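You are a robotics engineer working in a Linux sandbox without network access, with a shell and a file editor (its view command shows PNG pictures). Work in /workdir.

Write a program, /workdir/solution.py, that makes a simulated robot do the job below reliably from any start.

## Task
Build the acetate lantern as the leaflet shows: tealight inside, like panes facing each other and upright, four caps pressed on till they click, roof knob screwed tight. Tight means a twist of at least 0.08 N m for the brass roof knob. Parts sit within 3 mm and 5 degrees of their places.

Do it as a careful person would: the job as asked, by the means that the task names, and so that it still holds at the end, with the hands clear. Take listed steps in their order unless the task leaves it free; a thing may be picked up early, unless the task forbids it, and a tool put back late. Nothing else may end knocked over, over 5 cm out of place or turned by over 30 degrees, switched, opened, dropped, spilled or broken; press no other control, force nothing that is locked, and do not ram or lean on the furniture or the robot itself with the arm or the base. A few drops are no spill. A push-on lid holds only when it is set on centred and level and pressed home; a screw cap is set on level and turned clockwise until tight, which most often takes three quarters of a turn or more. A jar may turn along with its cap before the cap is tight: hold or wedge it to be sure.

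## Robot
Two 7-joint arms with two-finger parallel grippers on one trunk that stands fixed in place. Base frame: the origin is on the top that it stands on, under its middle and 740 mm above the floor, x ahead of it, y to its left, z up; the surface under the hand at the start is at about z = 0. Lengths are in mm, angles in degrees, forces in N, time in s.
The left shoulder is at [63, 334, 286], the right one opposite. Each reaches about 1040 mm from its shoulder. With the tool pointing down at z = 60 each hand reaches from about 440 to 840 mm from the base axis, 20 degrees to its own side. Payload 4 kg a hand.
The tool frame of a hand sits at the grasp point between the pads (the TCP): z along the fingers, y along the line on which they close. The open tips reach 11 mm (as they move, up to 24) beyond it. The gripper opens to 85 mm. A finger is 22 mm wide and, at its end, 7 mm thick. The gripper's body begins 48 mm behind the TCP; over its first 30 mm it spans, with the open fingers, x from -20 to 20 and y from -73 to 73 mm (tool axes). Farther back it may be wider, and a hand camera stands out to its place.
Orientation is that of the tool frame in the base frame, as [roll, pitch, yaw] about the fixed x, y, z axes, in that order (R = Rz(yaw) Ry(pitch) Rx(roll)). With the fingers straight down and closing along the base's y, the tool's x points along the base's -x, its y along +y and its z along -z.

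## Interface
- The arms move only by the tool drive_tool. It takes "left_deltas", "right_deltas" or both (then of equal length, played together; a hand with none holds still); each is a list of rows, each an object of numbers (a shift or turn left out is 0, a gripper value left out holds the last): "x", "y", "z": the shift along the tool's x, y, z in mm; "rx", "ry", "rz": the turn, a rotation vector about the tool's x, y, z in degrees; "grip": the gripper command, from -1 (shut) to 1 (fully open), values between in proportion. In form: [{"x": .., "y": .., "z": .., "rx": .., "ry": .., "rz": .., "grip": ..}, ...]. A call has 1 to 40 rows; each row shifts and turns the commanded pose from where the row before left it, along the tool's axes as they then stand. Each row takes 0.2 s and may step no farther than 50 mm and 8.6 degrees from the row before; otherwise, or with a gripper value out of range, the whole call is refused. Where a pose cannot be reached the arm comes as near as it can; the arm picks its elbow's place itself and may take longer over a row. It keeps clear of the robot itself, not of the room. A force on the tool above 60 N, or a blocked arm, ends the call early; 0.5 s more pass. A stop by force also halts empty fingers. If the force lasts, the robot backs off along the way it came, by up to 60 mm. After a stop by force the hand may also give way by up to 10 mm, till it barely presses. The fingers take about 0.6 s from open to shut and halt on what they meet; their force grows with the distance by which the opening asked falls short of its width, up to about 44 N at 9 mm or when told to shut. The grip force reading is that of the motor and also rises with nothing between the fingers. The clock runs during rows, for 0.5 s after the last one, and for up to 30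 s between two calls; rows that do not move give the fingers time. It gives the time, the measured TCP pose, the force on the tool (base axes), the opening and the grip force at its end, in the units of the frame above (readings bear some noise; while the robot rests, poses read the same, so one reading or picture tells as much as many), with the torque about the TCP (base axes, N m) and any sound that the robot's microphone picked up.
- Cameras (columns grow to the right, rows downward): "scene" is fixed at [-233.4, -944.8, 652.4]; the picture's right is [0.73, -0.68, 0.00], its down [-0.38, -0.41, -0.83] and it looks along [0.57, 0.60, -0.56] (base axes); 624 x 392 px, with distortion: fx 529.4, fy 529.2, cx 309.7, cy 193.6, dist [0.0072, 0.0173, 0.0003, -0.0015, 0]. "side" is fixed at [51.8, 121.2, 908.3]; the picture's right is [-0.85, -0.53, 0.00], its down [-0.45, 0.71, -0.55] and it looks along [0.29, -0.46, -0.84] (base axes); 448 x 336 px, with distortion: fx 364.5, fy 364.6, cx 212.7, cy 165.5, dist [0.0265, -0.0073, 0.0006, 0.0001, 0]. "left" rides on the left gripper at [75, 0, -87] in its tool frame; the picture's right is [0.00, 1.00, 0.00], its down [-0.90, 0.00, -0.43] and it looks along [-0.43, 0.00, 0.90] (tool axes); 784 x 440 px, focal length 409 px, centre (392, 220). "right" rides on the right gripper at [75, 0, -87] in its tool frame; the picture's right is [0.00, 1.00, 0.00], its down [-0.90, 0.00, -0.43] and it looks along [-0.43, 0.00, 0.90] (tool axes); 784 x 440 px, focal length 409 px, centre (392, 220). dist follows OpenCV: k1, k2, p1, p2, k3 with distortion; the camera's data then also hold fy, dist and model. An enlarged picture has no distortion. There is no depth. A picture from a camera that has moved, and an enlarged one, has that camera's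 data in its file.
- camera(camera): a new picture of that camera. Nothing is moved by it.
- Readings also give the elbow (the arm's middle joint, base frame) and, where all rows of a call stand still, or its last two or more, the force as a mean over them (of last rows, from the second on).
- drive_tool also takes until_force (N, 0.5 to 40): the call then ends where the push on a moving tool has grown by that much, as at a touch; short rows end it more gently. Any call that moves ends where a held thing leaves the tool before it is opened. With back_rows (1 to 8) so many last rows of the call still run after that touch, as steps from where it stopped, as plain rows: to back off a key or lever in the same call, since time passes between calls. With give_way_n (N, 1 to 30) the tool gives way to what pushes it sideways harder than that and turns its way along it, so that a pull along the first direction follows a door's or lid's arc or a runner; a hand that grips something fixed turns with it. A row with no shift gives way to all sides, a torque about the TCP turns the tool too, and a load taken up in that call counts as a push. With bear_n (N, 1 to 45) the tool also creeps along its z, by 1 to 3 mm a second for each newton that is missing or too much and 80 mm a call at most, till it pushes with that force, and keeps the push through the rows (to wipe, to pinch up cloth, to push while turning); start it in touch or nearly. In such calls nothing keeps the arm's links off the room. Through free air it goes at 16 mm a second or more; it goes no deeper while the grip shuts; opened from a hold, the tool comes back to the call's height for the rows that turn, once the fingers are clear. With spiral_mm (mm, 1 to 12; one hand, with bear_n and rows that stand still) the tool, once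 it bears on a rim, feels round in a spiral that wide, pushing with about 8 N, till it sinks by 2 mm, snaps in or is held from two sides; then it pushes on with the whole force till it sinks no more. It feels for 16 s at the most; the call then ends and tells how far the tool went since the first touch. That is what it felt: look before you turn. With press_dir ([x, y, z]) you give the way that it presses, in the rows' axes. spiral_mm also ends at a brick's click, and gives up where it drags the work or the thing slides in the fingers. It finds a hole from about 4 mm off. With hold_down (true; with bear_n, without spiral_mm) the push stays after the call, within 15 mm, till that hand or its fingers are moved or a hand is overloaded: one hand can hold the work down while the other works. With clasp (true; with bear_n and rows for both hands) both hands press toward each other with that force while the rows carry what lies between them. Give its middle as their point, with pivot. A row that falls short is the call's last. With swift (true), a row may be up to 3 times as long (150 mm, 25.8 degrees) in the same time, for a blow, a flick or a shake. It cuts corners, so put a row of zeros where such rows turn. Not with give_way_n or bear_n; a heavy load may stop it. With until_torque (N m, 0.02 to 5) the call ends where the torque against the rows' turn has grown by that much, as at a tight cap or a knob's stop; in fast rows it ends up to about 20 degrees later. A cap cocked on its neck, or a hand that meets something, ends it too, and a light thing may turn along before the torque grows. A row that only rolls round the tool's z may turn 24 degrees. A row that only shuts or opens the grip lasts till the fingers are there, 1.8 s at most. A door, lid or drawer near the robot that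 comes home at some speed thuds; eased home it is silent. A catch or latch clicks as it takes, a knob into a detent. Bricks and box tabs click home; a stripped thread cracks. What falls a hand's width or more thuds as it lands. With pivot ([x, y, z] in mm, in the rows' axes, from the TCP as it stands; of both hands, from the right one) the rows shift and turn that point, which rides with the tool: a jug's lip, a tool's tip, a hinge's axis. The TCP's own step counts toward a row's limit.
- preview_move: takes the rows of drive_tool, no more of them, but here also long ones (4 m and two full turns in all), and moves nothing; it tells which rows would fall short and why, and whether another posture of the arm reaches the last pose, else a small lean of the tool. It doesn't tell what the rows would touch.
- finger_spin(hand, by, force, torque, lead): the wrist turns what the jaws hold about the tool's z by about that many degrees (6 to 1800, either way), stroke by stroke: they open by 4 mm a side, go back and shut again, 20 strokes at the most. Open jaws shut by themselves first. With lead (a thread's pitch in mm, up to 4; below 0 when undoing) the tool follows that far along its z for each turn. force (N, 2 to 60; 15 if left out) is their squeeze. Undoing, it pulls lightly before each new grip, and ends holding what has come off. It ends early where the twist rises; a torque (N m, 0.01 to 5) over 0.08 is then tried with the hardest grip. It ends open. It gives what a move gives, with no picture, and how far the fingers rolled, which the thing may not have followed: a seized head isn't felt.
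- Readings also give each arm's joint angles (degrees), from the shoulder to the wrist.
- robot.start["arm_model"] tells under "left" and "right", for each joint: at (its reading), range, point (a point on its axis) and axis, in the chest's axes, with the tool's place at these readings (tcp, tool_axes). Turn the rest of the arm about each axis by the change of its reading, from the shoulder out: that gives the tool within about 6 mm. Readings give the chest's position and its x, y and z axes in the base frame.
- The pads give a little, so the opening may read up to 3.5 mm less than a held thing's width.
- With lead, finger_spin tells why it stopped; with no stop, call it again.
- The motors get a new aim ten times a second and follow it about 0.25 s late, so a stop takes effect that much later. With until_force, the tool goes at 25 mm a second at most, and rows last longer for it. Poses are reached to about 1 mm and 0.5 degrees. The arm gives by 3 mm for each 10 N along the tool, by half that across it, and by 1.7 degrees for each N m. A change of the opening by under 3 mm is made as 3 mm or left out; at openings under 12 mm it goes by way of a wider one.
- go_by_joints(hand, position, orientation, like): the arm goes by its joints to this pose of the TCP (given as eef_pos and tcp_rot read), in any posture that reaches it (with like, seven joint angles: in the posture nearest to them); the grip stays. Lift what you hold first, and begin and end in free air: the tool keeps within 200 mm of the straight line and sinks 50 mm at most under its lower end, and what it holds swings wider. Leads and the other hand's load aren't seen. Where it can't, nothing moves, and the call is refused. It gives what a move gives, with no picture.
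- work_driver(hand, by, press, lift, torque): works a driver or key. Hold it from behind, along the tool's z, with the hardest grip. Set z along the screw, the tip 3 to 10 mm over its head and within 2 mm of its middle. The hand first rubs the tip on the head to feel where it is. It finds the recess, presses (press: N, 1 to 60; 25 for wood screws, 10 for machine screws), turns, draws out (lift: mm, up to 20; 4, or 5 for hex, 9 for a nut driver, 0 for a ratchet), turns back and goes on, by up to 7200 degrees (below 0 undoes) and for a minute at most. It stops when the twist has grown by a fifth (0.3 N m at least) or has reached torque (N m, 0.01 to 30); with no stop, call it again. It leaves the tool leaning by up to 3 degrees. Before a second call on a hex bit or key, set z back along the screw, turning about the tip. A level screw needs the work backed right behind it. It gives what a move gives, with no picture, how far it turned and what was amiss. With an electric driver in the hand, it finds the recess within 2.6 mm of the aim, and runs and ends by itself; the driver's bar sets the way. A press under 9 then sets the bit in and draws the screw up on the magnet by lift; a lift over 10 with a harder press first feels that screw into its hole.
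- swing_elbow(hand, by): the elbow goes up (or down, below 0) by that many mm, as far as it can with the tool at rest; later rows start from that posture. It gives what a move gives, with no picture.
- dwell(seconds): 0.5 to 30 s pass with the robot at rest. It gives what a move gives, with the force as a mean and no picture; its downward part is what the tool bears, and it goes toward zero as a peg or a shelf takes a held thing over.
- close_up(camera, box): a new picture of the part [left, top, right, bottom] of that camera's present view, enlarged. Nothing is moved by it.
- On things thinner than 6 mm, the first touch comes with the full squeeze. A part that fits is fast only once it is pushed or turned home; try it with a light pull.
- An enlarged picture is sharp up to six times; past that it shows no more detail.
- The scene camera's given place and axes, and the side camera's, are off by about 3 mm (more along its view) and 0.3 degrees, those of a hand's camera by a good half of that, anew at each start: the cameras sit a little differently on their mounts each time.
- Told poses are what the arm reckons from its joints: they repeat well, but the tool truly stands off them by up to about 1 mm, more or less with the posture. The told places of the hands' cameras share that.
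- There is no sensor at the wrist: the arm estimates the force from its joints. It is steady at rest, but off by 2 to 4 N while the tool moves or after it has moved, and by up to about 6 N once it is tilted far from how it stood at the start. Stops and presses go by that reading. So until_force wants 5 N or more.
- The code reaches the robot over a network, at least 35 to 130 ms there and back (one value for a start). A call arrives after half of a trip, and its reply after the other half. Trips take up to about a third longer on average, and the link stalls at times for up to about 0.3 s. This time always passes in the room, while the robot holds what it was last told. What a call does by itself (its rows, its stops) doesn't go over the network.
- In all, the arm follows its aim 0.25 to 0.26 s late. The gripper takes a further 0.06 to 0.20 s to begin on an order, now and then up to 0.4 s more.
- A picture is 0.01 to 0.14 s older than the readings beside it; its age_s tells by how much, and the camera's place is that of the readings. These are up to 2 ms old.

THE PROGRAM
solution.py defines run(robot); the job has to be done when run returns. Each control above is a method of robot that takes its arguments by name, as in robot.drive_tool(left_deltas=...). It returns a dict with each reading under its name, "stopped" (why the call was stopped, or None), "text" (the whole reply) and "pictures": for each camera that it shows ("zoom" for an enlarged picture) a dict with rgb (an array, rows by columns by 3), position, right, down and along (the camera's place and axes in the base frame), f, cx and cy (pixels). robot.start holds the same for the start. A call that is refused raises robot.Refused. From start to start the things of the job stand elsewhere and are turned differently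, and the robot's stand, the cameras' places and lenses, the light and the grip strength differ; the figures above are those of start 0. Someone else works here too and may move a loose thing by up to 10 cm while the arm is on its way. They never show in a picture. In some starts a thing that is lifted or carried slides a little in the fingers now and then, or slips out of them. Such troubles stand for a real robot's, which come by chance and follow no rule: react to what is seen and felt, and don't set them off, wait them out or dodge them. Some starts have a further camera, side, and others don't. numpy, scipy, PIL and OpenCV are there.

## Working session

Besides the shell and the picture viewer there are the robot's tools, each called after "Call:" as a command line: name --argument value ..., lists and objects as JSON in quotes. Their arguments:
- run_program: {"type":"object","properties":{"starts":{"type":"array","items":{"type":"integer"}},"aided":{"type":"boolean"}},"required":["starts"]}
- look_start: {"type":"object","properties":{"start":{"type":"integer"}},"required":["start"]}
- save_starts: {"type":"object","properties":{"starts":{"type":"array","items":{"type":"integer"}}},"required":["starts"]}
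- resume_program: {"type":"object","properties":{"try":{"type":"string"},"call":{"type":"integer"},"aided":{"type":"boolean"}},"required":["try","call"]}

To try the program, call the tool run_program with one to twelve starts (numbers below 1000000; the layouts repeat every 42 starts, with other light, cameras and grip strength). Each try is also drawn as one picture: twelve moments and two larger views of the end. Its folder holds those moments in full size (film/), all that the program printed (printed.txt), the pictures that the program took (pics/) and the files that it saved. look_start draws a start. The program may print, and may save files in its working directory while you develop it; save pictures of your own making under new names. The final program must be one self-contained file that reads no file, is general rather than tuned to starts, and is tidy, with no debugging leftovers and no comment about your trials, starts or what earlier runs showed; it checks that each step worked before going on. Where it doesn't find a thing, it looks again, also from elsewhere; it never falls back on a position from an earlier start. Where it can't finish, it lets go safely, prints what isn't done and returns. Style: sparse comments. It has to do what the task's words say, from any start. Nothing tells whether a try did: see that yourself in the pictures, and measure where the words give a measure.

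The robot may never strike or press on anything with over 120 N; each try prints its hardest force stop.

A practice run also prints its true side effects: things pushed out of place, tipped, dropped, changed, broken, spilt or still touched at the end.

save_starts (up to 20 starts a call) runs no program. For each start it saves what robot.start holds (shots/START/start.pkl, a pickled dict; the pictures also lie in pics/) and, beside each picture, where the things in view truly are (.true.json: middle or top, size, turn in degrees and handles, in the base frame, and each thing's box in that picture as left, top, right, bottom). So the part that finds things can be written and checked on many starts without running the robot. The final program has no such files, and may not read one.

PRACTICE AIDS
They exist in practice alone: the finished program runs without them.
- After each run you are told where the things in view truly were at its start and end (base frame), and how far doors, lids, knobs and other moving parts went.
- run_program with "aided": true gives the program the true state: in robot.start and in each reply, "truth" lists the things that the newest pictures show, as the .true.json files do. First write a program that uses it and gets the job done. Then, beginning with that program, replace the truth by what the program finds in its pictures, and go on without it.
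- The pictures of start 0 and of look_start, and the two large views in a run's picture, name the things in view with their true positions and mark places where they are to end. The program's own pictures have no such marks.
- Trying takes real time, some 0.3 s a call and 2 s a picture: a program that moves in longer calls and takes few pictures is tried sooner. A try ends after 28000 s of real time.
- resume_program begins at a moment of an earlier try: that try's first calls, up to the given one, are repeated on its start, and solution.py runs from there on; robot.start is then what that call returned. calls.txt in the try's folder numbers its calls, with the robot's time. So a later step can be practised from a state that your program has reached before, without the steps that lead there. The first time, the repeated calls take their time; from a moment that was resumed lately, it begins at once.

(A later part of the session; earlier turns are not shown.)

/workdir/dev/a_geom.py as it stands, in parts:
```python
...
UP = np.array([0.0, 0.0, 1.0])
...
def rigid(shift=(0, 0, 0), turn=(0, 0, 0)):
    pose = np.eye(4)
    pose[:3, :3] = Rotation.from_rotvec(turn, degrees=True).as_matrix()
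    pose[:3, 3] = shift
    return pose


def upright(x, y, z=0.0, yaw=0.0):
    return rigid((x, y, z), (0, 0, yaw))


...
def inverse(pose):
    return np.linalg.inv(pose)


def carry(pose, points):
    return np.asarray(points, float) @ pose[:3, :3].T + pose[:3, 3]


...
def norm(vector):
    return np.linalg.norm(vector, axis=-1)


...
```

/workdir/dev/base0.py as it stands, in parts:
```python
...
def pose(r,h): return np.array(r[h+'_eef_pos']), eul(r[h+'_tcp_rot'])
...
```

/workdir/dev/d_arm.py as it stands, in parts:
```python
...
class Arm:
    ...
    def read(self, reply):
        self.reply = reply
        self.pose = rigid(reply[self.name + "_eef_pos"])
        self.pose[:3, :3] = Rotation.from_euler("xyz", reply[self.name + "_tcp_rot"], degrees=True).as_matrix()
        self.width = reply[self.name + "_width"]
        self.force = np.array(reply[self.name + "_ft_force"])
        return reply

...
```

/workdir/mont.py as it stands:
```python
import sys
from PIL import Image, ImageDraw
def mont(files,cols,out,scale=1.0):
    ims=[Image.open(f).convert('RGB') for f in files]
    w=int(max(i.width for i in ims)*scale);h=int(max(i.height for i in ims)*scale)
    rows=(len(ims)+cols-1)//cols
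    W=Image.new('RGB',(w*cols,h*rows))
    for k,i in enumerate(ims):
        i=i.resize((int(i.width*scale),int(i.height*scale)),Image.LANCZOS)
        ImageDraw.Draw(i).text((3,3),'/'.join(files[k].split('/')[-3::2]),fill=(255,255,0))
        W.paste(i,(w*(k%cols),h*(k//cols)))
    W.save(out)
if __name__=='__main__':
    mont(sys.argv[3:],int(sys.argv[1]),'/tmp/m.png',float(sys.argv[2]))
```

Call:
run_program --starts '[0,1,2,3]'

```text
start 0: the program ran to its end; ended at 27 s after 14 calls; force stops 0; side effects: none; picture: runs/011_start0/film.png
truly, at the start (base frame, mm): lantern base middle [311.0, -371.0, 17.0], turned -95.0 degrees; lantern post middle [177.0, -250.0, 72.0], turned -91.0 degrees; lantern post middle [223.0, -250.0, 72.0], turned -91.0 degrees; lantern post middle [269.0, -251.0, 72.0], turned -91.0 degrees; lantern post middle [315.0, -251.0, 72.0], turned -91.0 degrees; battery tealight middle [308.0, 1.0, 18.0], turned 151.0 degrees; green lantern pane middle [280.0, -515.0, 55.0], turned -89.0 degrees; green lantern pane middle [184.0, -517.0, 55.0], turned -89.0 degrees; red lantern pane middle [232.0, -516.0, 55.0], turned -89.0 degrees; red lantern pane middle [328.0, -515.0, 55.0], turned -89.0 degrees; lantern top frame middle [467.0, -413.0, 5.0], turned -88.0 degrees; copper lantern roof middle [480.0, -3.0, 31.0], turned -105.0 degrees; gold post cap middle [317.0, -653.0, 9.0], turned -7.0 degrees; gold post cap middle [432.0, -629.0, 9.0], turned -112.0 degrees; gold post cap middle [404.0, -541.0, 9.0], turned 169.0 degrees; gold post cap middle [184.0, -334.0, 9.0], turned -127.0 degrees
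truly, at the end (base frame, mm): lantern base middle [311.0, -371.0, 17.0], turned -95.0 degrees; lantern post middle [177.0, -250.0, 72.0], turned -91.0 degrees; lantern post middle [223.0, -250.0, 72.0], turned -91.0 degrees; lantern post middle [269.0, -251.0, 72.0], turned -91.0 degrees; lantern post middle [315.0, -251.0, 72.0], turned -91.0 degrees; battery tealight middle [308.0, 1.0, 18.0], turned 151.0 degrees; green lantern pane middle [280.0, -515.0, 55.0], turned -89.0 degrees; green lantern pane middle [184.0, -517.0, 55.0], turned -89.0 degrees; red lantern pane middle [232.0, -516.0, 55.0], turned -89.0 degrees; red lantern pane middle [328.0, -515.0, 55.0], turned -89.0 degrees; lantern top frame middle [467.0, -413.0, 5.0], turned -88.0 degrees; copper lantern roof middle [480.0, -3.0, 31.0], turned -105.0 degrees; gold post cap middle [317.0, -653.0, 9.0], turned -7.0 degrees; gold post cap middle [432.0, -629.0, 9.0], turned -112.0 degrees; gold post cap middle [404.0, -541.0, 9.0], turned 169.0 degrees; gold post cap middle [184.0, -334.0, 9.0], turned -127.0 degrees
real 982.8659160137177 1023.0393712520599

start 1: the program ran to its end; ended at 30 s after 14 calls; force stops 0; side effects: none; picture: runs/011_start1/film.png
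truly, at the start (base frame, mm): lantern base middle [274.0, 7.0, 17.0], turned -85.0 degrees; lantern post middle [173.0, 156.0, 72.0], turned -80.0 degrees; lantern post middle [219.0, 164.0, 72.0], turned -80.0 degrees; lantern post middle [264.0, 172.0, 72.0], turned -80.0 degrees; lantern post middle [309.0, 180.0, 72.0], turned -80.0 degrees; battery tealight middle [471.0, 306.0, 18.0], turned 13.0 degrees; green lantern pane middle [353.0, -215.0, 55.0], turned -67.0 degrees; green lantern pane middle [264.0, -252.0, 55.0], turned -67.0 degrees; red lantern pane middle [309.0, -233.0, 55.0], turned -67.0 degrees; red lantern pane middle [397.0, -197.0, 55.0], turned -67.0 degrees; lantern top frame middle [443.0, -2.0, 5.0], turned -89.0 degrees; copper lantern roof middle [443.0, 200.0, 31.0], turned 118.0 degrees; gold post cap middle [506.0, -191.0, 9.0], turned 129.0 degrees; gold post cap middle [405.0, -367.0, 9.0], turned -121.0 degrees; gold post cap middle [322.0, -391.0, 9.0], turned -39.0 degrees; gold post cap middle [292.0, -107.0, 9.0], turned 132.0 degrees
truly, at the end (base frame, mm): lantern base middle [274.0, 7.0, 17.0], turned -85.0 degrees; lantern post middle [173.0, 156.0, 72.0], turned -80.0 degrees; lantern post middle [219.0, 164.0, 72.0], turned -80.0 degrees; lantern post middle [264.0, 172.0, 72.0], turned -80.0 degrees; lantern post middle [309.0, 180.0, 72.0], turned -80.0 degrees; battery tealight middle [471.0, 306.0, 18.0], turned 13.0 degrees; green lantern pane middle [353.0, -215.0, 55.0], turned -67.0 degrees; green lantern pane middle [264.0, -252.0, 55.0], turned -67.0 degrees; red lantern pane middle [309.0, -233.0, 55.0], turned -67.0 degrees; red lantern pane middle [397.0, -197.0, 55.0], turned -67.0 degrees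; lantern top frame middle [443.0, -2.0, 5.0], turned -89.0 degrees; copper lantern roof middle [443.0, 200.0, 31.0], turned 118.0 degrees; gold post cap middle [506.0, -191.0, 9.0], turned 129.0 degrees; gold post cap middle [405.0, -367.0, 9.0], turned -121.0 degrees; gold post cap middle [322.0, -391.0, 9.0], turned -39.0 degrees; gold post cap middle [292.0, -107.0, 9.0], turned 132.0 degrees
real 978.5686800479889 1022.0487534999847

start 2: the program ran to its end; ended at 29 s after 14 calls; force stops 0; side effects: none; picture: runs/011_start2/film.png
truly, at the start (base frame, mm): lantern base middle [222.0, 88.0, 17.0], turned -60.0 degrees; lantern post middle [328.0, 234.0, 72.0], turned -90.0 degrees; lantern post middle [374.0, 233.0, 72.0], turned -90.0 degrees; lantern post middle [420.0, 233.0, 72.0], turned -90.0 degrees; lantern post middle [466.0, 233.0, 72.0], turned -90.0 degrees; battery tealight middle [201.0, 383.0, 18.0], turned 110.0 degrees; green lantern pane middle [440.0, -74.0, 55.0], turned -89.0 degrees; green lantern pane middle [344.0, -76.0, 55.0], turned -89.0 degrees; red lantern pane middle [392.0, -75.0, 55.0], turned -89.0 degrees; red lantern pane middle [488.0, -73.0, 55.0], turned -89.0 degrees; lantern top frame middle [461.0, 107.0, 5.0], turned -92.0 degrees; copper lantern roof middle [335.0, 380.0, 31.0], turned -118.0 degrees; gold post cap middle [274.0, -117.0, 9.0], turned 145.0 degrees; gold post cap middle [188.0, -170.0, 9.0], turned 112.0 degrees; gold post cap middle [80.0, -63.0, 9.0], turned -93.0 degrees; gold post cap middle [358.0, 30.0, 9.0], turned 144.0 degrees
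truly, at the end (base frame, mm): lantern base middle [222.0, 88.0, 17.0], turned -60.0 degrees; lantern post middle [328.0, 234.0, 72.0], turned -90.0 degrees; lantern post middle [374.0, 233.0, 72.0], turned -90.0 degrees; lantern post middle [420.0, 233.0, 72.0], turned -90.0 degrees; lantern post middle [466.0, 233.0, 72.0], turned -90.0 degrees; battery tealight middle [201.0, 383.0, 18.0], turned 110.0 degrees; green lantern pane middle [440.0, -74.0, 55.0], turned -89.0 degrees; green lantern pane middle [344.0, -76.0, 55.0], turned -89.0 degrees; red lantern pane middle [392.0, -75.0, 55.0], turned -89.0 degrees; red lantern pane middle [488.0, -73.0, 55.0], turned -89.0 degrees; lantern top frame middle [461.0, 107.0, 5.0], turned -92.0 degrees; copper lantern roof middle [335.0, 380.0, 31.0], turned -118.0 degrees; gold post cap middle [274.0, -117.0, 9.0], turned 145.0 degrees; gold post cap middle [188.0, -170.0, 9.0], turned 112.0 degrees; gold post cap middle [80.0, -63.0, 9.0], turned -93.0 degrees; gold post cap middle [358.0, 30.0, 9.0], turned 144.0 degrees
real 981.1407754421234 1022.7705225944519

start 3: the program ran to its end; ended at 27 s after 14 calls; force stops 0; side effects: none; picture: runs/011_start3/film.png
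truly, at the start (base frame, mm): lantern base middle [132.0, 53.0, 17.0], turned 91.0 degrees; lantern post middle [295.0, 147.0, 72.0], turned -95.0 degrees; lantern post middle [341.0, 143.0, 72.0], turned -95.0 degrees; lantern post middle [387.0, 139.0, 72.0], turned -95.0 degrees; lantern post middle [433.0, 135.0, 72.0], turned -95.0 degrees; battery tealight middle [307.0, -34.0, 18.0], turned 76.0 degrees; green lantern pane middle [314.0, -221.0, 55.0], turned -101.0 degrees; green lantern pane middle [220.0, -203.0, 55.0], turned -101.0 degrees; red lantern pane middle [267.0, -212.0, 55.0], turned -101.0 degrees; red lantern pane middle [361.0, -230.0, 55.0], turned -101.0 degrees; lantern top frame middle [450.0, 10.0, 5.0], turned -70.0 degrees; copper lantern roof middle [333.0, 244.0, 31.0], turned -55.0 degrees; gold post cap middle [240.0, -324.0, 9.0], turned 175.0 degrees; gold post cap middle [358.0, -99.0, 9.0], turned -18.0 degrees; gold post cap middle [141.0, -116.0, 9.0], turned -11.0 degrees; gold post cap middle [482.0, -208.0, 9.0], turned 120.0 degrees
truly, at the end (base frame, mm): lantern base middle [132.0, 53.0, 17.0], turned 91.0 degrees; lantern post middle [295.0, 147.0, 72.0], turned -95.0 degrees; lantern post middle [341.0, 143.0, 72.0], turned -95.0 degrees; lantern post middle [387.0, 139.0, 72.0], turned -95.0 degrees; lantern post middle [433.0, 135.0, 72.0], turned -95.0 degrees; battery tealight middle [307.0, -34.0, 18.0], turned 76.0 degrees; green lantern pane middle [314.0, -221.0, 55.0], turned -101.0 degrees; green lantern pane middle [220.0, -203.0, 55.0], turned -101.0 degrees; red lantern pane middle [267.0, -212.0, 55.0], turned -101.0 degrees; red lantern pane middle [361.0, -230.0, 55.0], turned -101.0 degrees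; lantern top frame middle [450.0, 10.0, 5.0], turned -70.0 degrees; copper lantern roof middle [333.0, 244.0, 31.0], turned -55.0 degrees; gold post cap middle [240.0, -324.0, 9.0], turned 175.0 degrees; gold post cap middle [358.0, -99.0, 9.0], turned -18.0 degrees; gold post cap middle [141.0, -116.0, 9.0], turned -11.0 degrees; gold post cap middle [482.0, -208.0, 9.0], turned 120.0 degrees
real 980.2979762554169 1020.606520652771
```

```bash
cd /workdir; cat > dev/t2.py <<'E'
exec(open('dev/a_geom.py').read())
import pickle
np.set_printoptions(precision=2,suppress=True,linewidth=170)
for s in (1,3):
  for v in pickle.load(open(f'runs/011_start{s}/survey.pkl','rb')):
    p=v['pic']; C=np.eye(4); C[:3,:3]=np.array([p['right'],p['down'],p['along']]).T; C[:3,3]=p['position']
    M=inverse(v['tool'])@C
    print(s,v['hand'],M[:3,3],Rotation.from_matrix(M[:3,:3]).as_euler('xyz',degrees=True),v['joints'],v['nom'].round())
E
python3 dev/t2.py; cat runs/011_start1/calls.txt | tr '\n' ';'; python3 mont.py 2 1 $(ls runs/011_start3/pics/*.png | grep -v 000_)
```

```text
1 right [ 74.44   0.57 -86.91] [-25.54   0.03  89.93] [-57.8, -14.5, 1.9, 103.7, 0.5, 68.9, -0.3] [ 60. -14.   0. 104.  -0.  69.  -0.]
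1 left [ 75.45   0.07 -86.86] [-25.49  -0.01  90.01] [56.0, -14.4, -2.8, 103.8, -0.9, 68.6, 1.4] [ 60. -14.   0. 104.  -0.  69.  -0.]
1 left [ 75.32   0.5  -87.13] [-25.5   -0.07  90.01] [32.4, -16.8, 21.6, 104.5, 10.7, 69.6, -12.3] [  0. -14.   0. 104.  -0.  69.  -0.]
1 left [ 74.62   0.45 -87.38] [-25.43   0.01  90.03] [5.5, -24.0, 38.1, 105.1, 25.6, 74.7, -29.7] [-59. -15.   0. 104.  -0.  68.  -0.]
1 right [ 74.     0.11 -86.72] [-25.52  -0.08  90.  ] [-34.7, -15.5, -22.9, 103.0, -10.8, 70.1, 13.0] [  0. -14.   0. 104.   0.  69.   0.]
1 right [ 74.53  -0.79 -86.81] [-25.44  -0.05  90.02] [-8.5, -22.4, -39.8, 103.1, -25.1, 75.2, 30.7] [-60. -14.   0. 104.   0.  68.   0.]
3 right [ 75.02   0.66 -86.39] [-25.52   0.03  89.98] [-57.7, -14.6, 1.7, 104.0, 0.8, 68.6, -0.9] [ 60. -15.   0. 104.   0.  69.   0.]
3 left [ 74.9   -0.59 -87.  ] [-25.56   0.03  89.93] [55.9, -14.3, -2.7, 103.6, -1.1, 68.9, 1.9] [ 60. -14.   0. 104.  -0.  69.   0.]
3 left [ 75.38  -0.28 -87.  ] [-25.6   -0.05  89.9 ] [32.5, -17.0, 22.0, 104.4, 10.5, 69.7, -12.0] [ -1. -15.   0. 104.   1.  69.   1.]
3 left [ 75.38   0.16 -86.85] [-25.56  -0.12  89.97] [5.4, -23.9, 38.4, 104.8, 25.3, 75.0, -29.6] [-60. -14.   0. 104.  -0.  69.  -0.]
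3 right [ 74.58   1.04 -86.39] [-25.59   0.04  90.  ] [-34.4, -15.9, -22.7, 103.3, -10.9, 69.8, 13.4] [ -0. -15.   0. 104.   0.  69.  -0.]
3 right [ 73.63   0.24 -87.02] [-25.51  -0.11  90.05] [-8.3, -22.5, -39.9, 102.9, -24.9, 75.3, 30.5] [-60. -14.   0. 104.   1.  69.   0.]
1 1.2 s drive_tool;2 1.9 s drive_tool;3 10.1 s go_by_joints;4 10.1 s camera;5 17.8 s go_by_joints;6 17.9 s camera;7 20.8 s drive_tool;8 20.9 s camera;9 23.8 s drive_tool;10 23.8 s camera;11 26.7 s drive_tool;12 26.8 s camera;13 29.7 s drive_tool;14 29.7 s camera;
```

View /tmp/m.png

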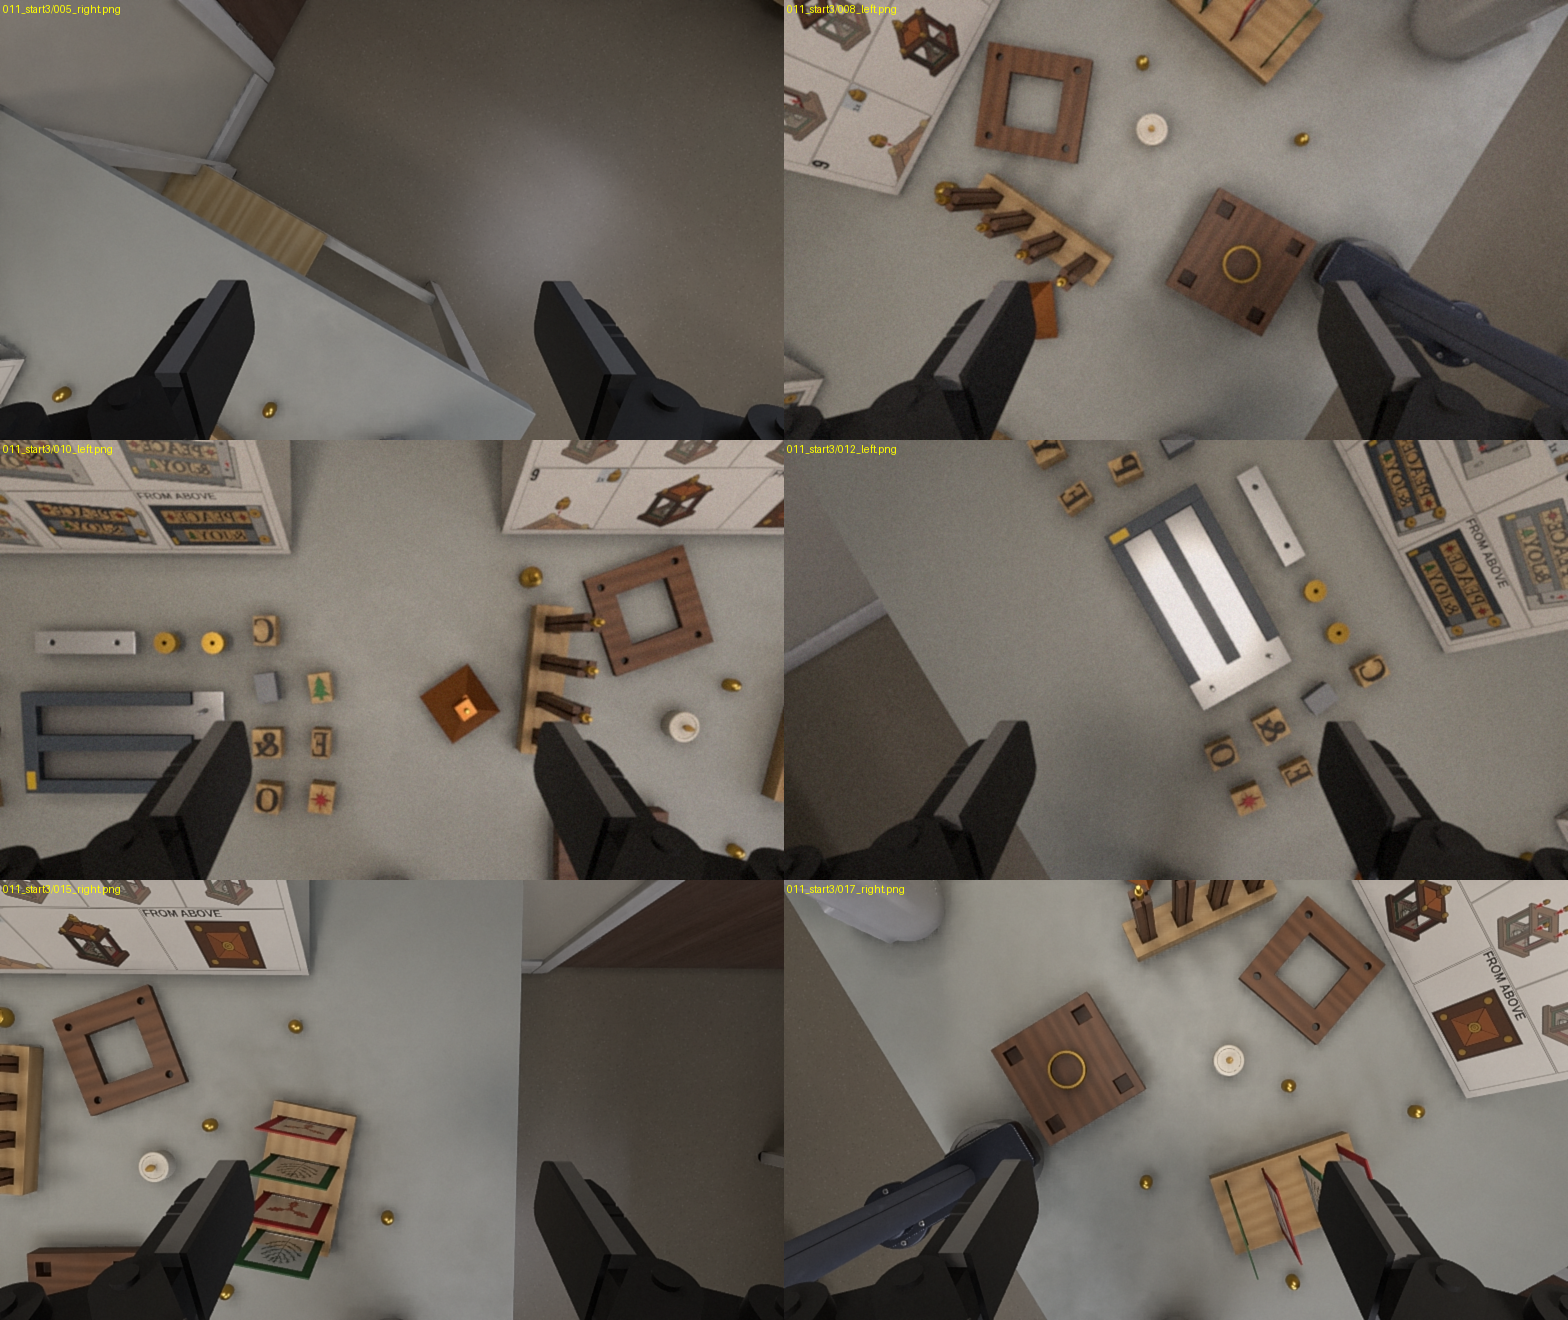

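```bash
cd /workdir; cat > dev/b_shapes.py <<'E'


# ---------------------------------------------------------------- shapes

class Solid:
    """A convex body, given as a stack of polygons."""

    def __init__(self, rings):
        rings = np.array(rings, float)
        levels, sides = rings.shape[:2]
        ahead = np.roll(rings, -1, axis=1)
        walls = np.cross(ahead[:-1] - rings[:-1], rings[1:] - rings[:-1]).reshape(-1, 3)
        self.normals = np.vstack([walls / norm(walls)[:, None], -UP, UP])
        self.offsets = (self.normals * np.vstack([rings[:-1].reshape(-1, 3), rings[0, 0], rings[-1, 0]])).sum(1)
        wall = np.arange(len(walls)).reshape(levels - 1, sides)
        below = np.vstack([np.full(sides, len(walls)), wall])
        above = np.vstack([wall, np.full(sides, len(walls) + 1)])
        self.edges = np.vstack([np.stack([rings, ahead], 2).reshape(-1, 2, 3),
                                np.stack([rings[:-1], rings[1:]], 2).reshape(-1, 2, 3)])
        self.faces = np.c_[np.r_[below.ravel(), wall.ravel()], np.r_[above.ravel(), np.roll(wall, 1, 1).ravel()]]
        self.sharp = (self.normals[self.faces[:, 0]] * self.normals[self.faces[:, 1]]).sum(1) < 0.5
        self.corners = rings.reshape(-1, 3)

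    def outline(self, eye):
        facing = (self.normals @ eye > self.offsets)[self.faces]
        return self.edges[(facing[:, 0] != facing[:, 1]) | (self.sharp & facing[:, 0])]

    def distance(self, points):
        return (points @ self.normals.T - self.offsets).max(-1)

    def hides(self, points, eye, margin):
        near = points @ self.normals.T - self.offsets - margin
        far = self.normals @ eye - self.offsets - margin
        cut = near / np.where(near == far, 1e-9, near - far)
        enter = np.where(near > 0, np.where(far > 0, 2.0, cut), 0.0).max(1)
        leave = np.where((near <= 0) & (far > 0), cut, 1.0).min(1)
        return enter < leave

    def skin(self, spacing):
        """Points along the edges."""
        return np.vstack([np.linspace(a, b, int(norm(b - a) / spacing) + 2) for a, b in self.edges])


def rectangle(xs, ys, z):
    (x0, x1), (y0, y1) = sorted(xs), sorted(ys)
    return [(x0, y0, z), (x1, y0, z), (x1, y1, z), (x0, y1, z)]


def square(half, z, x=0.0, y=0.0):
    return rectangle((x - half, x + half), (y - half, y + half), z)


def circle(radius, z, x=0.0, y=0.0, sides=24):
    angles = np.linspace(0, 2 * np.pi, sides, endpoint=False)
    return np.c_[x + radius * np.cos(angles), y + radius * np.sin(angles), np.full(sides, z)]


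def box(xs, ys, zs):
    return Solid([rectangle(xs, ys, z) for z in sorted(zs)])


def prism(*profile):
    return Solid([square(half, z) for half, z in profile])


def turned(*profile, sides=24):
    return Solid([circle(radius, z, sides=sides) for radius, z in profile])


def loop(polygon):
    polygon = np.array(polygon, float)
    return np.stack([polygon, np.roll(polygon, -1, 0)], 1)


def quarters(points):
    return [carry(upright(0, 0, 0, yaw), points) for yaw in (0, 90, 180, 270)]


class Shape:
    """Solids that fill a part, with the edges by which a camera knows it."""

    def __init__(self, name, solids, marks=(), drawn=None, colour=None, symmetry=None):
        self.name, self.solids, self.colour, self.symmetry = name, solids, colour, symmetry
        self.drawn = solids if drawn is None else drawn
        self.marks = np.vstack([np.zeros((0, 2, 3)), *marks])
        self.corners = np.vstack([solid.corners for solid in solids])
        self.height = self.corners[:, 2].max()
        self.radius = norm(self.corners[:, :2]).max()

    def outline(self, eye):
        return np.vstack([self.marks] + [solid.outline(eye) for solid in self.drawn])


class Thing:
    def __init__(self, shape, pose):
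        self.shape, self.pose = shape, pose

    @property
    def place(self):
        return self.pose[:3, 3]

    def distance(self, points):
        local = carry(inverse(self.pose), points)
        return np.min([solid.distance(local) for solid in self.shape.solids], axis=0)

    def hides(self, points, eye, margin):
        back = inverse(self.pose)
        local, eye = carry(back, points), carry(back, eye)
        return np.any([solid.hides(local, eye, margin) for solid in self.shape.solids], axis=0)


PITCH = 48.0            # posts and panes stand this far from the lantern's middle
DECK = 25.0             # top of the base
SOCKET = 12.0           # depth of a post's socket
POST_LENGTH = 114.0     # without its pin
EAVES = DECK - SOCKET + POST_LENGTH
RACK_TOP = 18.0
CORNERS = np.array(quarters((PITCH, PITCH, 0)))

BASE = Shape("base", [prism((68, 0), (68, DECK)), turned((22.5, DECK), (22.5, 33))],
             [loop(circle(20, 33))] + [loop(square(9.8, DECK, x, y)) for x, y, _ in CORNERS],
             colour="brown", symmetry=90)
TEALIGHT = Shape("tealight", [turned((18, 0), (19, 1), (19, 18.8), (18, 20)),
                              turned((3.2, 20), (4.6, 24.5), (3.2, 31), (0.7, 36), sides=12)], colour="white")
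POST = Shape("post", [prism((9, 0), (9, POST_LENGTH)), turned((4, POST_LENGTH), (4, 125), sides=16),
                      turned((2.6, 125), (2.6, 131.5), (1.6, 133), sides=16)],
             quarters([((9, y, SOCKET), (9, y, POST_LENGTH)) for y in (-1.7, 1.7)]
                      + [((9, y, POST_LENGTH), (5, y, POST_LENGTH)) for y in (-1.7, 1.7)]),
             colour="brown", symmetry=90)
PANES = {colour: Shape(colour + " pane", [box((-42.5, 42.5), (-1.1, 1.1), (0, 101))],
                       [loop([(x, y, z) for x, z in ((-33, 10), (33, 10), (33, 91), (-33, 91))]) for y in (-1.1, 1.1)],
                       colour=colour, symmetry=180) for colour in ("green", "red")}
FRAME = Shape("top frame", [box((-64, 64), (33, 64), (0, 10)), box((-64, 64), (-64, -33), (0, 10)),
                            box((33, 64), (-64, 64), (0, 10)), box((-64, -33), (-64, 64), (0, 10))],
              [loop(square(33, z)) for z in (0, 10)] + [loop(circle(5, 10, x, y, 12)) for x, y, _ in CORNERS],
              drawn=[prism((64, 0), (64, 10))], colour="brown", symmetry=90)
CAP = Shape("cap", [turned((8.5, 0.3), (8.5, 10), (7.7, 13), (5.3, 15.6), (2, 17))], colour="gold")
ROOF = Shape("roof", [prism((37, 5), (37, 8), (11.5, 33)), prism((32, 0), (32, 5)), prism((10, 33), (10, 49.5)),
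                      turned((3, 49.5), (3, 60), (2, 61), sides=12)],
             quarters([((37, 37, 8), (11.5, 11.5, 33))]), colour="copper", symmetry=90)
KNOB = Shape("knob", [turned((12.8, 0.3), (12.8, 16.3), (6.5, 20)),
                      turned((6.5, 20), (7.3, 24), (6.3, 26), (2, 30), sides=16)], colour="gold")
POST_RACK = Shape("post rack", [box((-90, 90), (-21, 21), (0, RACK_TOP))], colour="pine", symmetry=180)
PANE_RACK = Shape("pane rack", [box((-92, 92), (-52, 52), (0, RACK_TOP))], colour="pine", symmetry=180)

# the hand camera in the tool frame: columns are the picture's right, its down and the view
MOUNT = rigid((75.0, 0.0, -86.75)) @ rigid(turn=(0, 0, 90)) @ rigid(turn=(-25.5, 0, 0))


def finger_tip(opening):
    """How far the finger tips reach beyond the TCP."""
    return np.sqrt(57.15 ** 2 - (opening / 2 - 5.4) ** 2) - 32.9


def fingers(opening):
    half, tip = opening / 2, finger_tip(opening)
    solids = []
    for side in (-1, 1):
        def span(inner, outer):
            return side * inner, side * outer
        solids += [box((-11, 11), span(half, half + 7), (tip - 38, tip)),
                   box((-9, 9), span(half + 7, half + 13), (tip - 38, tip - 6)),
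                   Solid([rectangle((-20, 20), span(4, max(67, half + 31)), -72),
                          rectangle((-19, 19), span(half, half + 33), tip - 45)]),
                   box((-18, 18), span(half, half + 16), (tip - 45, tip - 37))]
    return solids


def hand(opening):
    return Shape("hand", fingers(opening) + [
        box((-20, 20), (-67, 67), (-88, -66)), box((-20, 20), (-20, 20), (-66, -48)),
        turned((39, -142), (39, -88), sides=8), turned((48, -340), (48, -142), sides=8),
        box((-58, -30), (-16, 16), (-122, -85)), box((68, 104), (-16, 16), (-116, -78)),
        box((40, 83), (-49, 49), (-176, -134))])
E
cat > dev/c_vision.py <<'E'


# ---------------------------------------------------------------- fitting shapes to pictures

class View:
    """A hand camera's picture, with the tool's pose at that moment."""

    def __init__(self, picture, tool, mount, opening):
        self.rgb = picture["rgb"]
        self.f, self.centre = picture["f"], np.array([picture["cx"], picture["cy"]]) - 0.5
        self.size = np.array(self.rgb.shape[1::-1])
        self.tool, self.opening = tool, opening
        self.fingers = Thing(Shape("fingers", fingers(opening)), tool)
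        self.seat(mount)

    def seat(self, mount):
        self.camera = self.tool @ mount
        self.eye = self.camera[:3, 3]

    def depth(self, points):
        return (points - self.eye) @ self.camera[:3, 2]

    def project(self, points):
        local = (np.asarray(points, float) - self.eye) @ self.camera[:3, :3]
        return self.centre + self.f * local[..., :2] / np.maximum(local[..., 2:], 1e-3)

    def inside(self, pixels, margin=0):
        return ((pixels >= margin) & (pixels <= self.size - 1 - margin)).all(-1)

    def ground(self, pixels, height):
        """Where the rays through pixels meet a level plane."""
        flat = (np.asarray(pixels, float) - self.centre) / self.f
        rays = flat @ self.camera[:3, :2].T + self.camera[:3, 2]
        return self.eye + rays * (height - self.eye[2]) / np.minimum(rays[..., 2:], -1e-3)

    def sample(self, image, pixels):
        return cv2.remap(image, pixels.astype(np.float32), None, cv2.INTER_LINEAR, borderMode=cv2.BORDER_REPLICATE)

    def clear(self, points, others, margin=1.0):
        """Which points are in the picture and behind nothing."""
        seen = self.inside(self.project(points), 3)
        for thing in others:
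            if seen.any() and np.ptp(np.clip(self.project(carry(thing.pose, thing.shape.corners)), 0, self.size),
                                     axis=0).all():
                seen[seen] = ~thing.hides(points[seen], self.eye, margin)
        return seen


def edge_points(thing, view, others, spacing):
    """Points on the thing's edges that the view should show, and the edges' directions, in the thing's frame."""
    eye = carry(inverse(thing.pose), view.eye)
    edges = thing.shape.outline(eye)
    ends = view.project(carry(thing.pose, edges))
    lengths = np.minimum(norm(ends[:, 1] - ends[:, 0]), 1500) / spacing
    marks = np.arange(0.5, lengths.sum())
    which = np.searchsorted(np.cumsum(lengths), marks)
    share = (np.cumsum(lengths)[which] - marks) / lengths[which]
    along = edges[which, 1] - edges[which, 0]
    points = edges[which, 0] + along * share[:, None]
    world = carry(thing.pose, points)
    seen = view.clear(world, others)
    seen[seen] = ~thing.hides(world[seen], view.eye, -0.05)
    return points[seen], along[seen] / norm(along[seen])[:, None]


def edge_profiles(thing, view, others, pivot, span):
    """Contrast across each expected edge, and how the edge moves (px) with each of the pose's six numbers."""
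    points, along = edge_points(thing, view, others, 5)
    if not len(points):
        return np.zeros((0, 2 * span + 1)), np.zeros((0, 6))
    pixels = view.project(carry(thing.pose, points))
    tangent = view.project(carry(thing.pose, points + 0.1 * along)) - pixels
    tangent /= norm(tangent)[:, None] + 1e-12
    normal = tangent[:, ::-1] * [1, -1]
    moves = [np.broadcast_to(axis, points.shape) for axis in np.eye(3)]
    moves += [np.cross(np.radians(axis), points - pivot) for axis in np.eye(3)]
    slopes = np.stack([((view.project(carry(thing.pose, points + 0.01 * move)) - pixels) * normal).sum(1) * 100
                       for move in moves], 1)
    line = pixels[:, None] + normal[:, None] * np.arange(-span - 1, span + 2)[:, None]
    image = cv2.GaussianBlur(view.rgb.astype(np.float32), (0, 0), 0.7)
    colours = np.mean([view.sample(image, line + tangent[:, None] * k) for k in (-2, 0, 2)], axis=0)
    return norm(colours[:, 2:] - colours[:, :-2]), slopes


def nudge(pose, change, pivot):
    return pose @ rigid(pivot + change[:3]) @ rigid(turn=change[3:]) @ rigid(-pivot)


def fit(thing, views, doubt, search=None, others=(), pivot=(0, 0, 0), own_fingers=True):
    """Moves the thing's pose until its edges lie on the views' edges; returns the share of them that was found.

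    doubt: how far each of x, y, z and the turns about them may be off, in the thing's frame and about pivot.
    search: {index: range} of those that are scanned first.
    """
    pivot, doubt, total = np.array(pivot, float), np.array(doubt, float) + 1e-4, np.zeros(6)

    def gather(span):
        parts = [edge_profiles(thing, view, [view.fingers] * own_fingers + [t for t in others if t is not thing],
                               pivot, span) for view in views]
        return np.vstack([p[0] for p in parts]), np.vstack([p[1] for p in parts])

    if search:
        slopes = gather(1)[1]
        if len(slopes) < 12:
            return 0.0
        rates = np.percentile(np.abs(slopes), 90, axis=0)
        span = int(min(90, norm(np.array([rates[i] * reach for i, reach in search.items()])) + 3))
        contrast, slopes = gather(span)
        axes = [np.linspace(-search[i], search[i], 2 * int(min(15, search[i] * rates[i] / 1.5 + 1)) + 1)
                if i in search else [0.0] for i in range(6)]
        coarse = max(rates[i] * (axes[i][1] - axes[i][0]) for i in search)
        grid = np.stack(np.meshgrid(*axes), -1).reshape(-1, 6).astype(np.float32)
        merit = cv2.dilate((contrast / (contrast + 12)).astype(np.float32), np.ones((1, int(coarse / 2) * 2 + 1)))
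        merit = cv2.GaussianBlur(merit, (5, 1), 1.0)
        scores = np.zeros(len(grid))
        for k in range(0, len(slopes), max(1, len(slopes) // 300)):
            scores += merit[k, np.clip(grid @ slopes[k].astype(np.float32) + span + 0.5, 0, 2 * span).astype(int)]
        total = grid[np.argmax(scores * (1 - 0.002 * ((grid / doubt) ** 2).sum(1)))].astype(float)
        thing.pose = nudge(thing.pose, total, pivot)

    share = 0.0
    for width in (3.0, 1.6, 1.0):
        contrast, slopes = gather(7)
        if len(slopes) < 12:
            return 0.0
        left, middle, right = contrast[:, :-2], contrast[:, 1:-1], contrast[:, 2:]
        peak = (middle > left) & (middle >= right) & (middle > 5)
        offsets = np.arange(-6, 7) + np.where(peak, 0.5 * (left - right) / np.minimum(left - 2 * middle + right, -1e-6), 0)
        strength = peak * middle / (middle + 15)
        change = np.zeros(6)
        for _ in range(6):
            near = strength * np.exp(-0.5 * ((offsets - (slopes @ change)[:, None]) / width) ** 2)
            best = near.argmax(1)
            weights, targets = near.max(1), offsets[np.arange(len(best)), best]
            change = np.linalg.solve(slopes.T @ (slopes * weights[:, None]) + np.diag(doubt ** -2),
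                                     slopes.T @ (weights * targets) - total / doubt ** 2)
        total = total + change
        thing.pose = nudge(thing.pose, change, pivot)
        share = float((weights > 0.15).mean())
    return share
E
cat > dev/dbg.py <<'E'
import pickle, json, glob, sys, os
np.set_printoptions(precision=2,suppress=True,linewidth=170)
def cam_of(p):
    C=np.eye(4); C[:3,:3]=Rotation.from_matrix(np.array([p['right'],p['down'],p['along']]).T).as_matrix(); C[:3,3]=p['position']; return C
def file_view(f,opening=85):
    p=json.load(open(f.replace('.png','.json'))); p['rgb']=cv2.imread(f)[:,:,::-1].copy()
    return View(p,cam_of(p)@inverse(MOUNT),MOUNT,opening)
def draw(view,things,others=(),k=1,fing=True):
    im=cv2.resize(view.rgb[:,:,::-1],None,fx=k,fy=k,interpolation=cv2.INTER_CUBIC)
    for t in things:
        P,_=edge_points(t,view,[view.fingers]*fing+[o for o in others if o is not t],5)
        for u in (view.project(carry(t.pose,P))+0.5)*k-0.5: cv2.circle(im,tuple(int(round(x*16)) for x in u),10,(255,255,0),-1,cv2.LINE_AA,4)
    return im
def tile(ims,cols,out='/tmp/m.png',scale=1):
    h=max(i.shape[0] for i in ims);w=max(i.shape[1] for i in ims)
    W=np.zeros((h*((len(ims)+cols-1)//cols),w*cols,3),np.uint8)
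    for k,i in enumerate(ims): W[h*(k//cols):h*(k//cols)+i.shape[0],w*(k%cols):w*(k%cols)+i.shape[1]]=i
    cv2.imwrite(out,cv2.resize(W,None,fx=scale,fy=scale,interpolation=cv2.INTER_AREA))
def ps(T): return np.r_[T[:3,3],Rotation.from_matrix(T[:3,:3]).as_euler('xyz',degrees=True)]
E
cat > dev/t3.py <<'E'
for f in 'a_geom b_shapes c_vision dbg'.split(): exec(open(f'dev/{f}.py').read())
import time
V=lambda n:file_view(f'runs/007_start1/pics/{n:03d}_zoom.png')
ims=[]
def go(shape,pose,n,doubt=(5,5,3,.3,.3,3),search={0:5,1:5,5:2},**k):
    t=Thing(shape,pose); v=V(n); t0=time.time(); s=fit(t,[v],doubt,search,**k); print(shape.name,n,'%.2f'%s,ps(t.pose),'%.2fs'%(time.time()-t0)); return t,v
t,v=go(BASE,upright(274,7,0,-85),11); ims.append(draw(v,[t]))
t,v=go(BASE,upright(274,7,0,-85),13); ims.append(draw(v,[t]))
t,v=go(FRAME,upright(443,-2,0,-89),16); ims.append(draw(v,[t]))
t,v=go(ROOF,upright(443,200,0,118),18); ims.append(draw(v,[t]))
t,v=go(TEALIGHT,upright(471,306,0,0),20,(5,5,3,0,0,0),{0:5,1:5}); ims.append(draw(v,[t]))
t,v=go(POST,upright(309,180,6,-80),9,pivot=(0,0,114)); ims.append(draw(v,[t]))
T=[go(POST,upright(x,y,6,-80),6)[0] for x,y in((309,180),(264,172))]; T.append(go(POST_RACK,upright(241,168,0,10),6,others=T)[0]); ims.append(draw(V(6),T,T))
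T=[go(PANES['red'],upright(x,y,5,-67),24,(5,5,2,3,.2,2),{0:5,1:5,3:3},pivot=(0,0,100))[0] for x,y in((353,-215),(309,-233),(397,-197),(264,-252))]; T.append(go(PANE_RACK,upright(331,-224,0,23),24,others=T)[0]); ims.append(draw(V(24),T,T))
tile(ims,2)
E
python3 dev/t3.py
```

```text
base 11 1.00 [273.23   5.79  -3.04  -0.09  -0.05 -84.67] 0.04s
base 13 0.96 [276.1    6.13  -3.59  -0.06   0.09 -84.72] 0.04s
top frame 16 0.97 [443.25  -3.57  -3.75  -0.14   0.13 -89.43] 0.05s
roof 18 0.65 [441.13 198.51   0.85  -0.24   0.04 117.19] 0.04s
tealight 20 0.87 [472.19 304.67  -4.23   0.     0.     0.  ] 0.03s
post 9 0.79 [308.68 177.81   2.61  -0.07  -0.14 -80.3 ] 0.05s
post 6 0.91 [308.98 176.22   2.13   0.01   0.08 -80.32] 0.04s
post 6 0.90 [263.31 168.29   2.06   0.08   0.07 -80.7 ] 0.04s
post rack 6 0.75 [241.53 171.7    7.99  -0.5    0.53   9.1 ] 0.04s
red pane 24 0.95 [ 349.47 -216.61    7.26   -0.88   -0.01  -67.47] 0.03s
red pane 24 0.89 [ 307.95 -232.38    2.48    1.32    0.08  -67.5 ] 0.04s
red pane 24 0.90 [ 399.84 -194.18    2.64    3.23    0.14  -67.47] 0.04s
red pane 24 0.78 [ 262.49 -251.63    7.2    -1.03    0.35  -67.62] 0.03s
pane rack 24 1.00 [ 330.65 -223.16   -5.92    0.      0.07   22.52] 0.03s
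```

View /tmp/m.png

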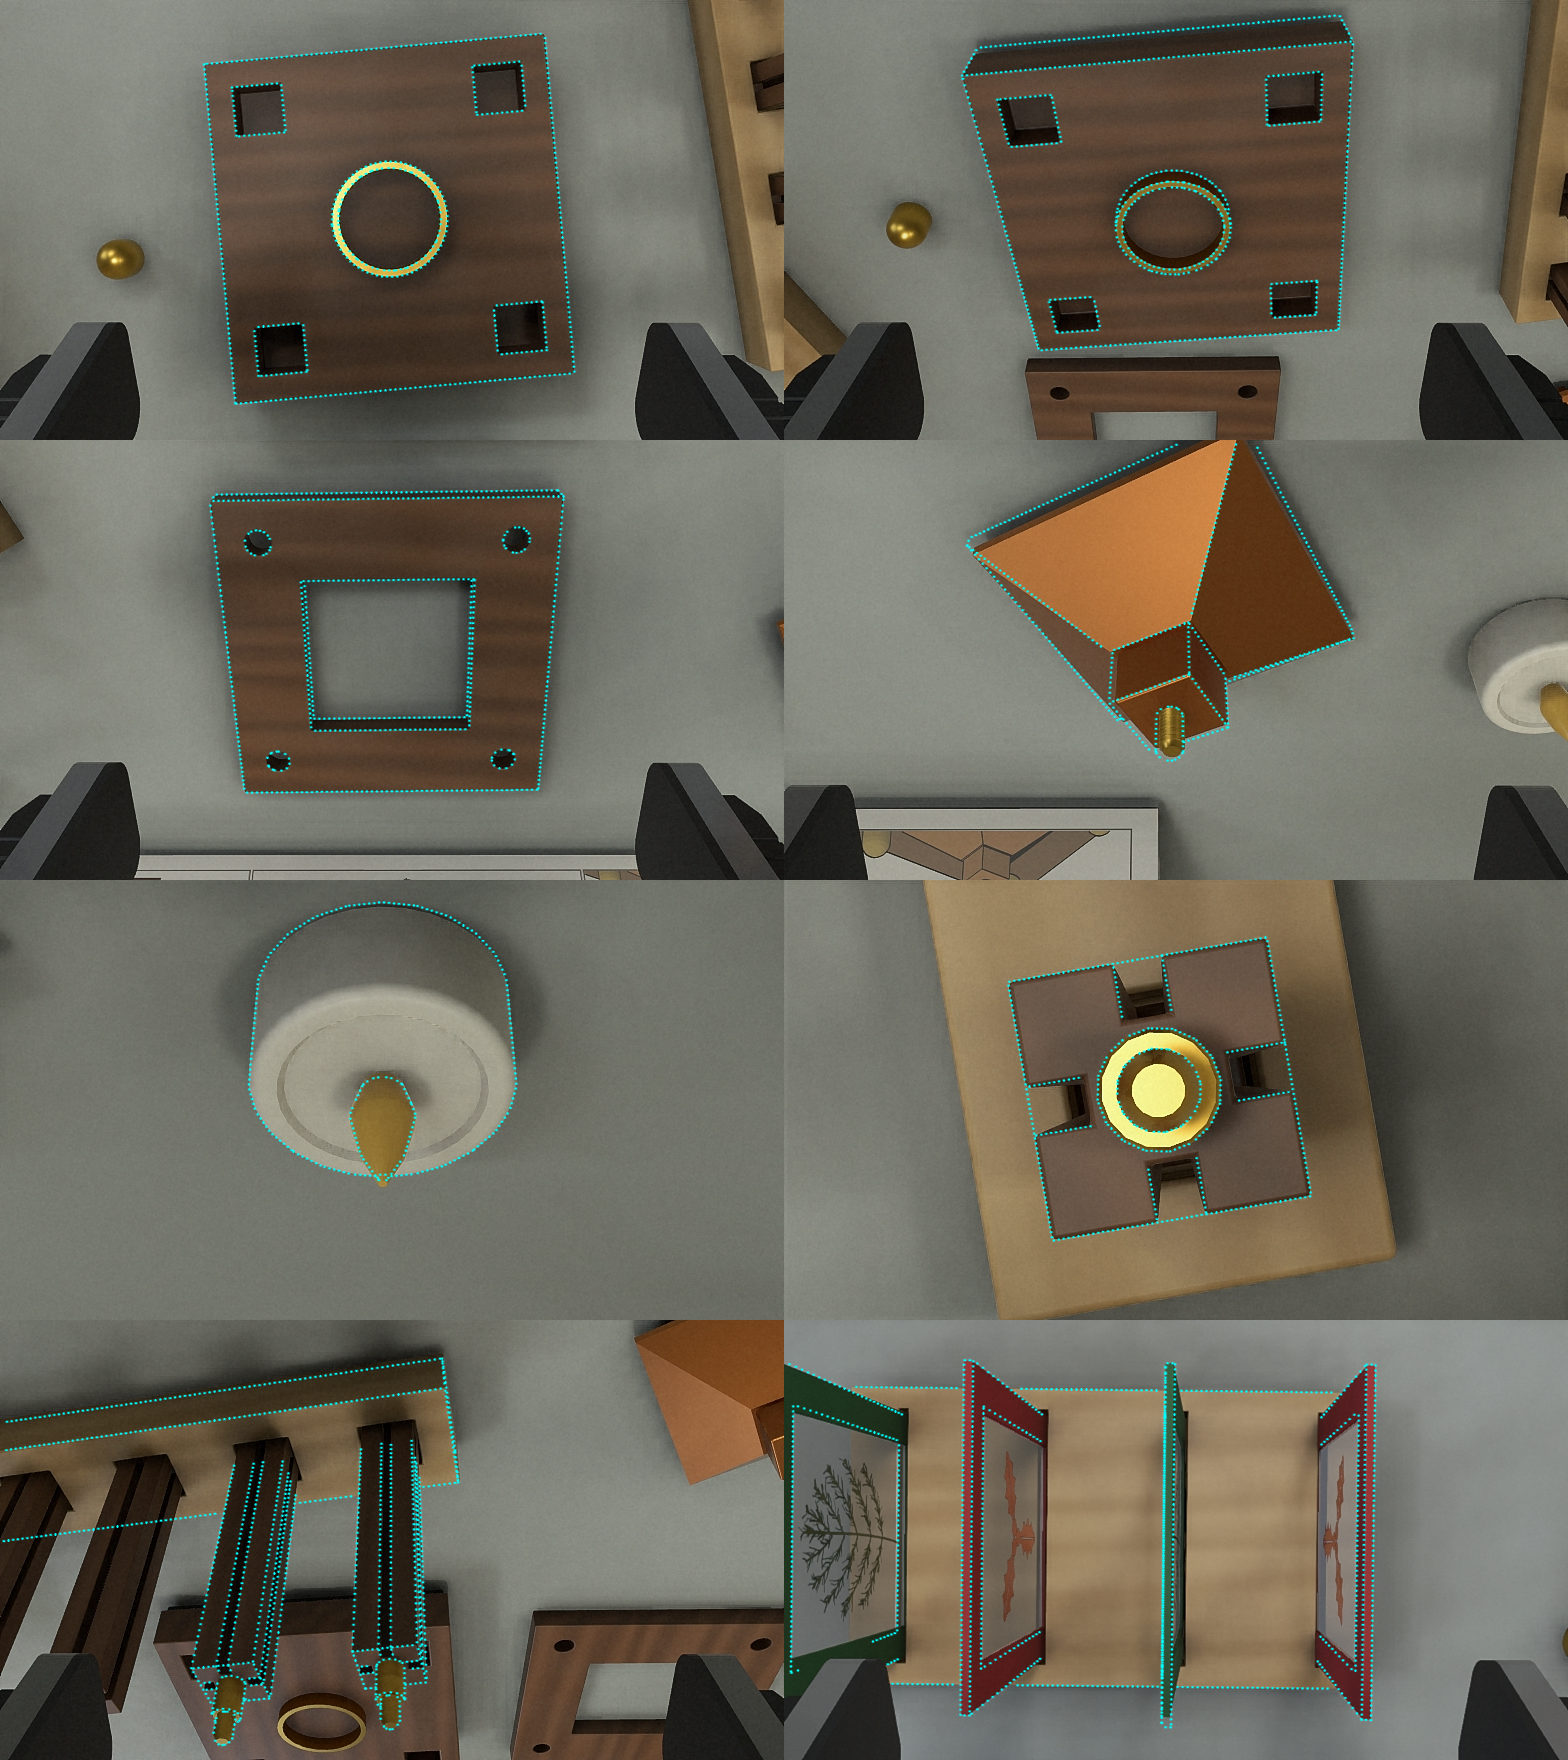

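```bash
cd /workdir; cat > dev/t4.py <<'E'
for f in 'a_geom b_shapes c_vision dbg'.split(): exec(open(f'dev/{f}.py').read())
ims=[]
for f in ('runs/011_start3/pics/017_right.png','shots/1/pics/000_left.png'):
    v=file_view(f,85.2)
    t=Thing(Shape('f',fingers(85.2)),v.tool)
    im=draw(v,[t],k=4,fing=False)
    ims.append(im[260*4:,120*4:280*4]); ims.append(im[260*4:,504*4:664*4])
tile(ims,4,scale=0.7)
E
python3 dev/t4.py
```

```text
(no output)
```

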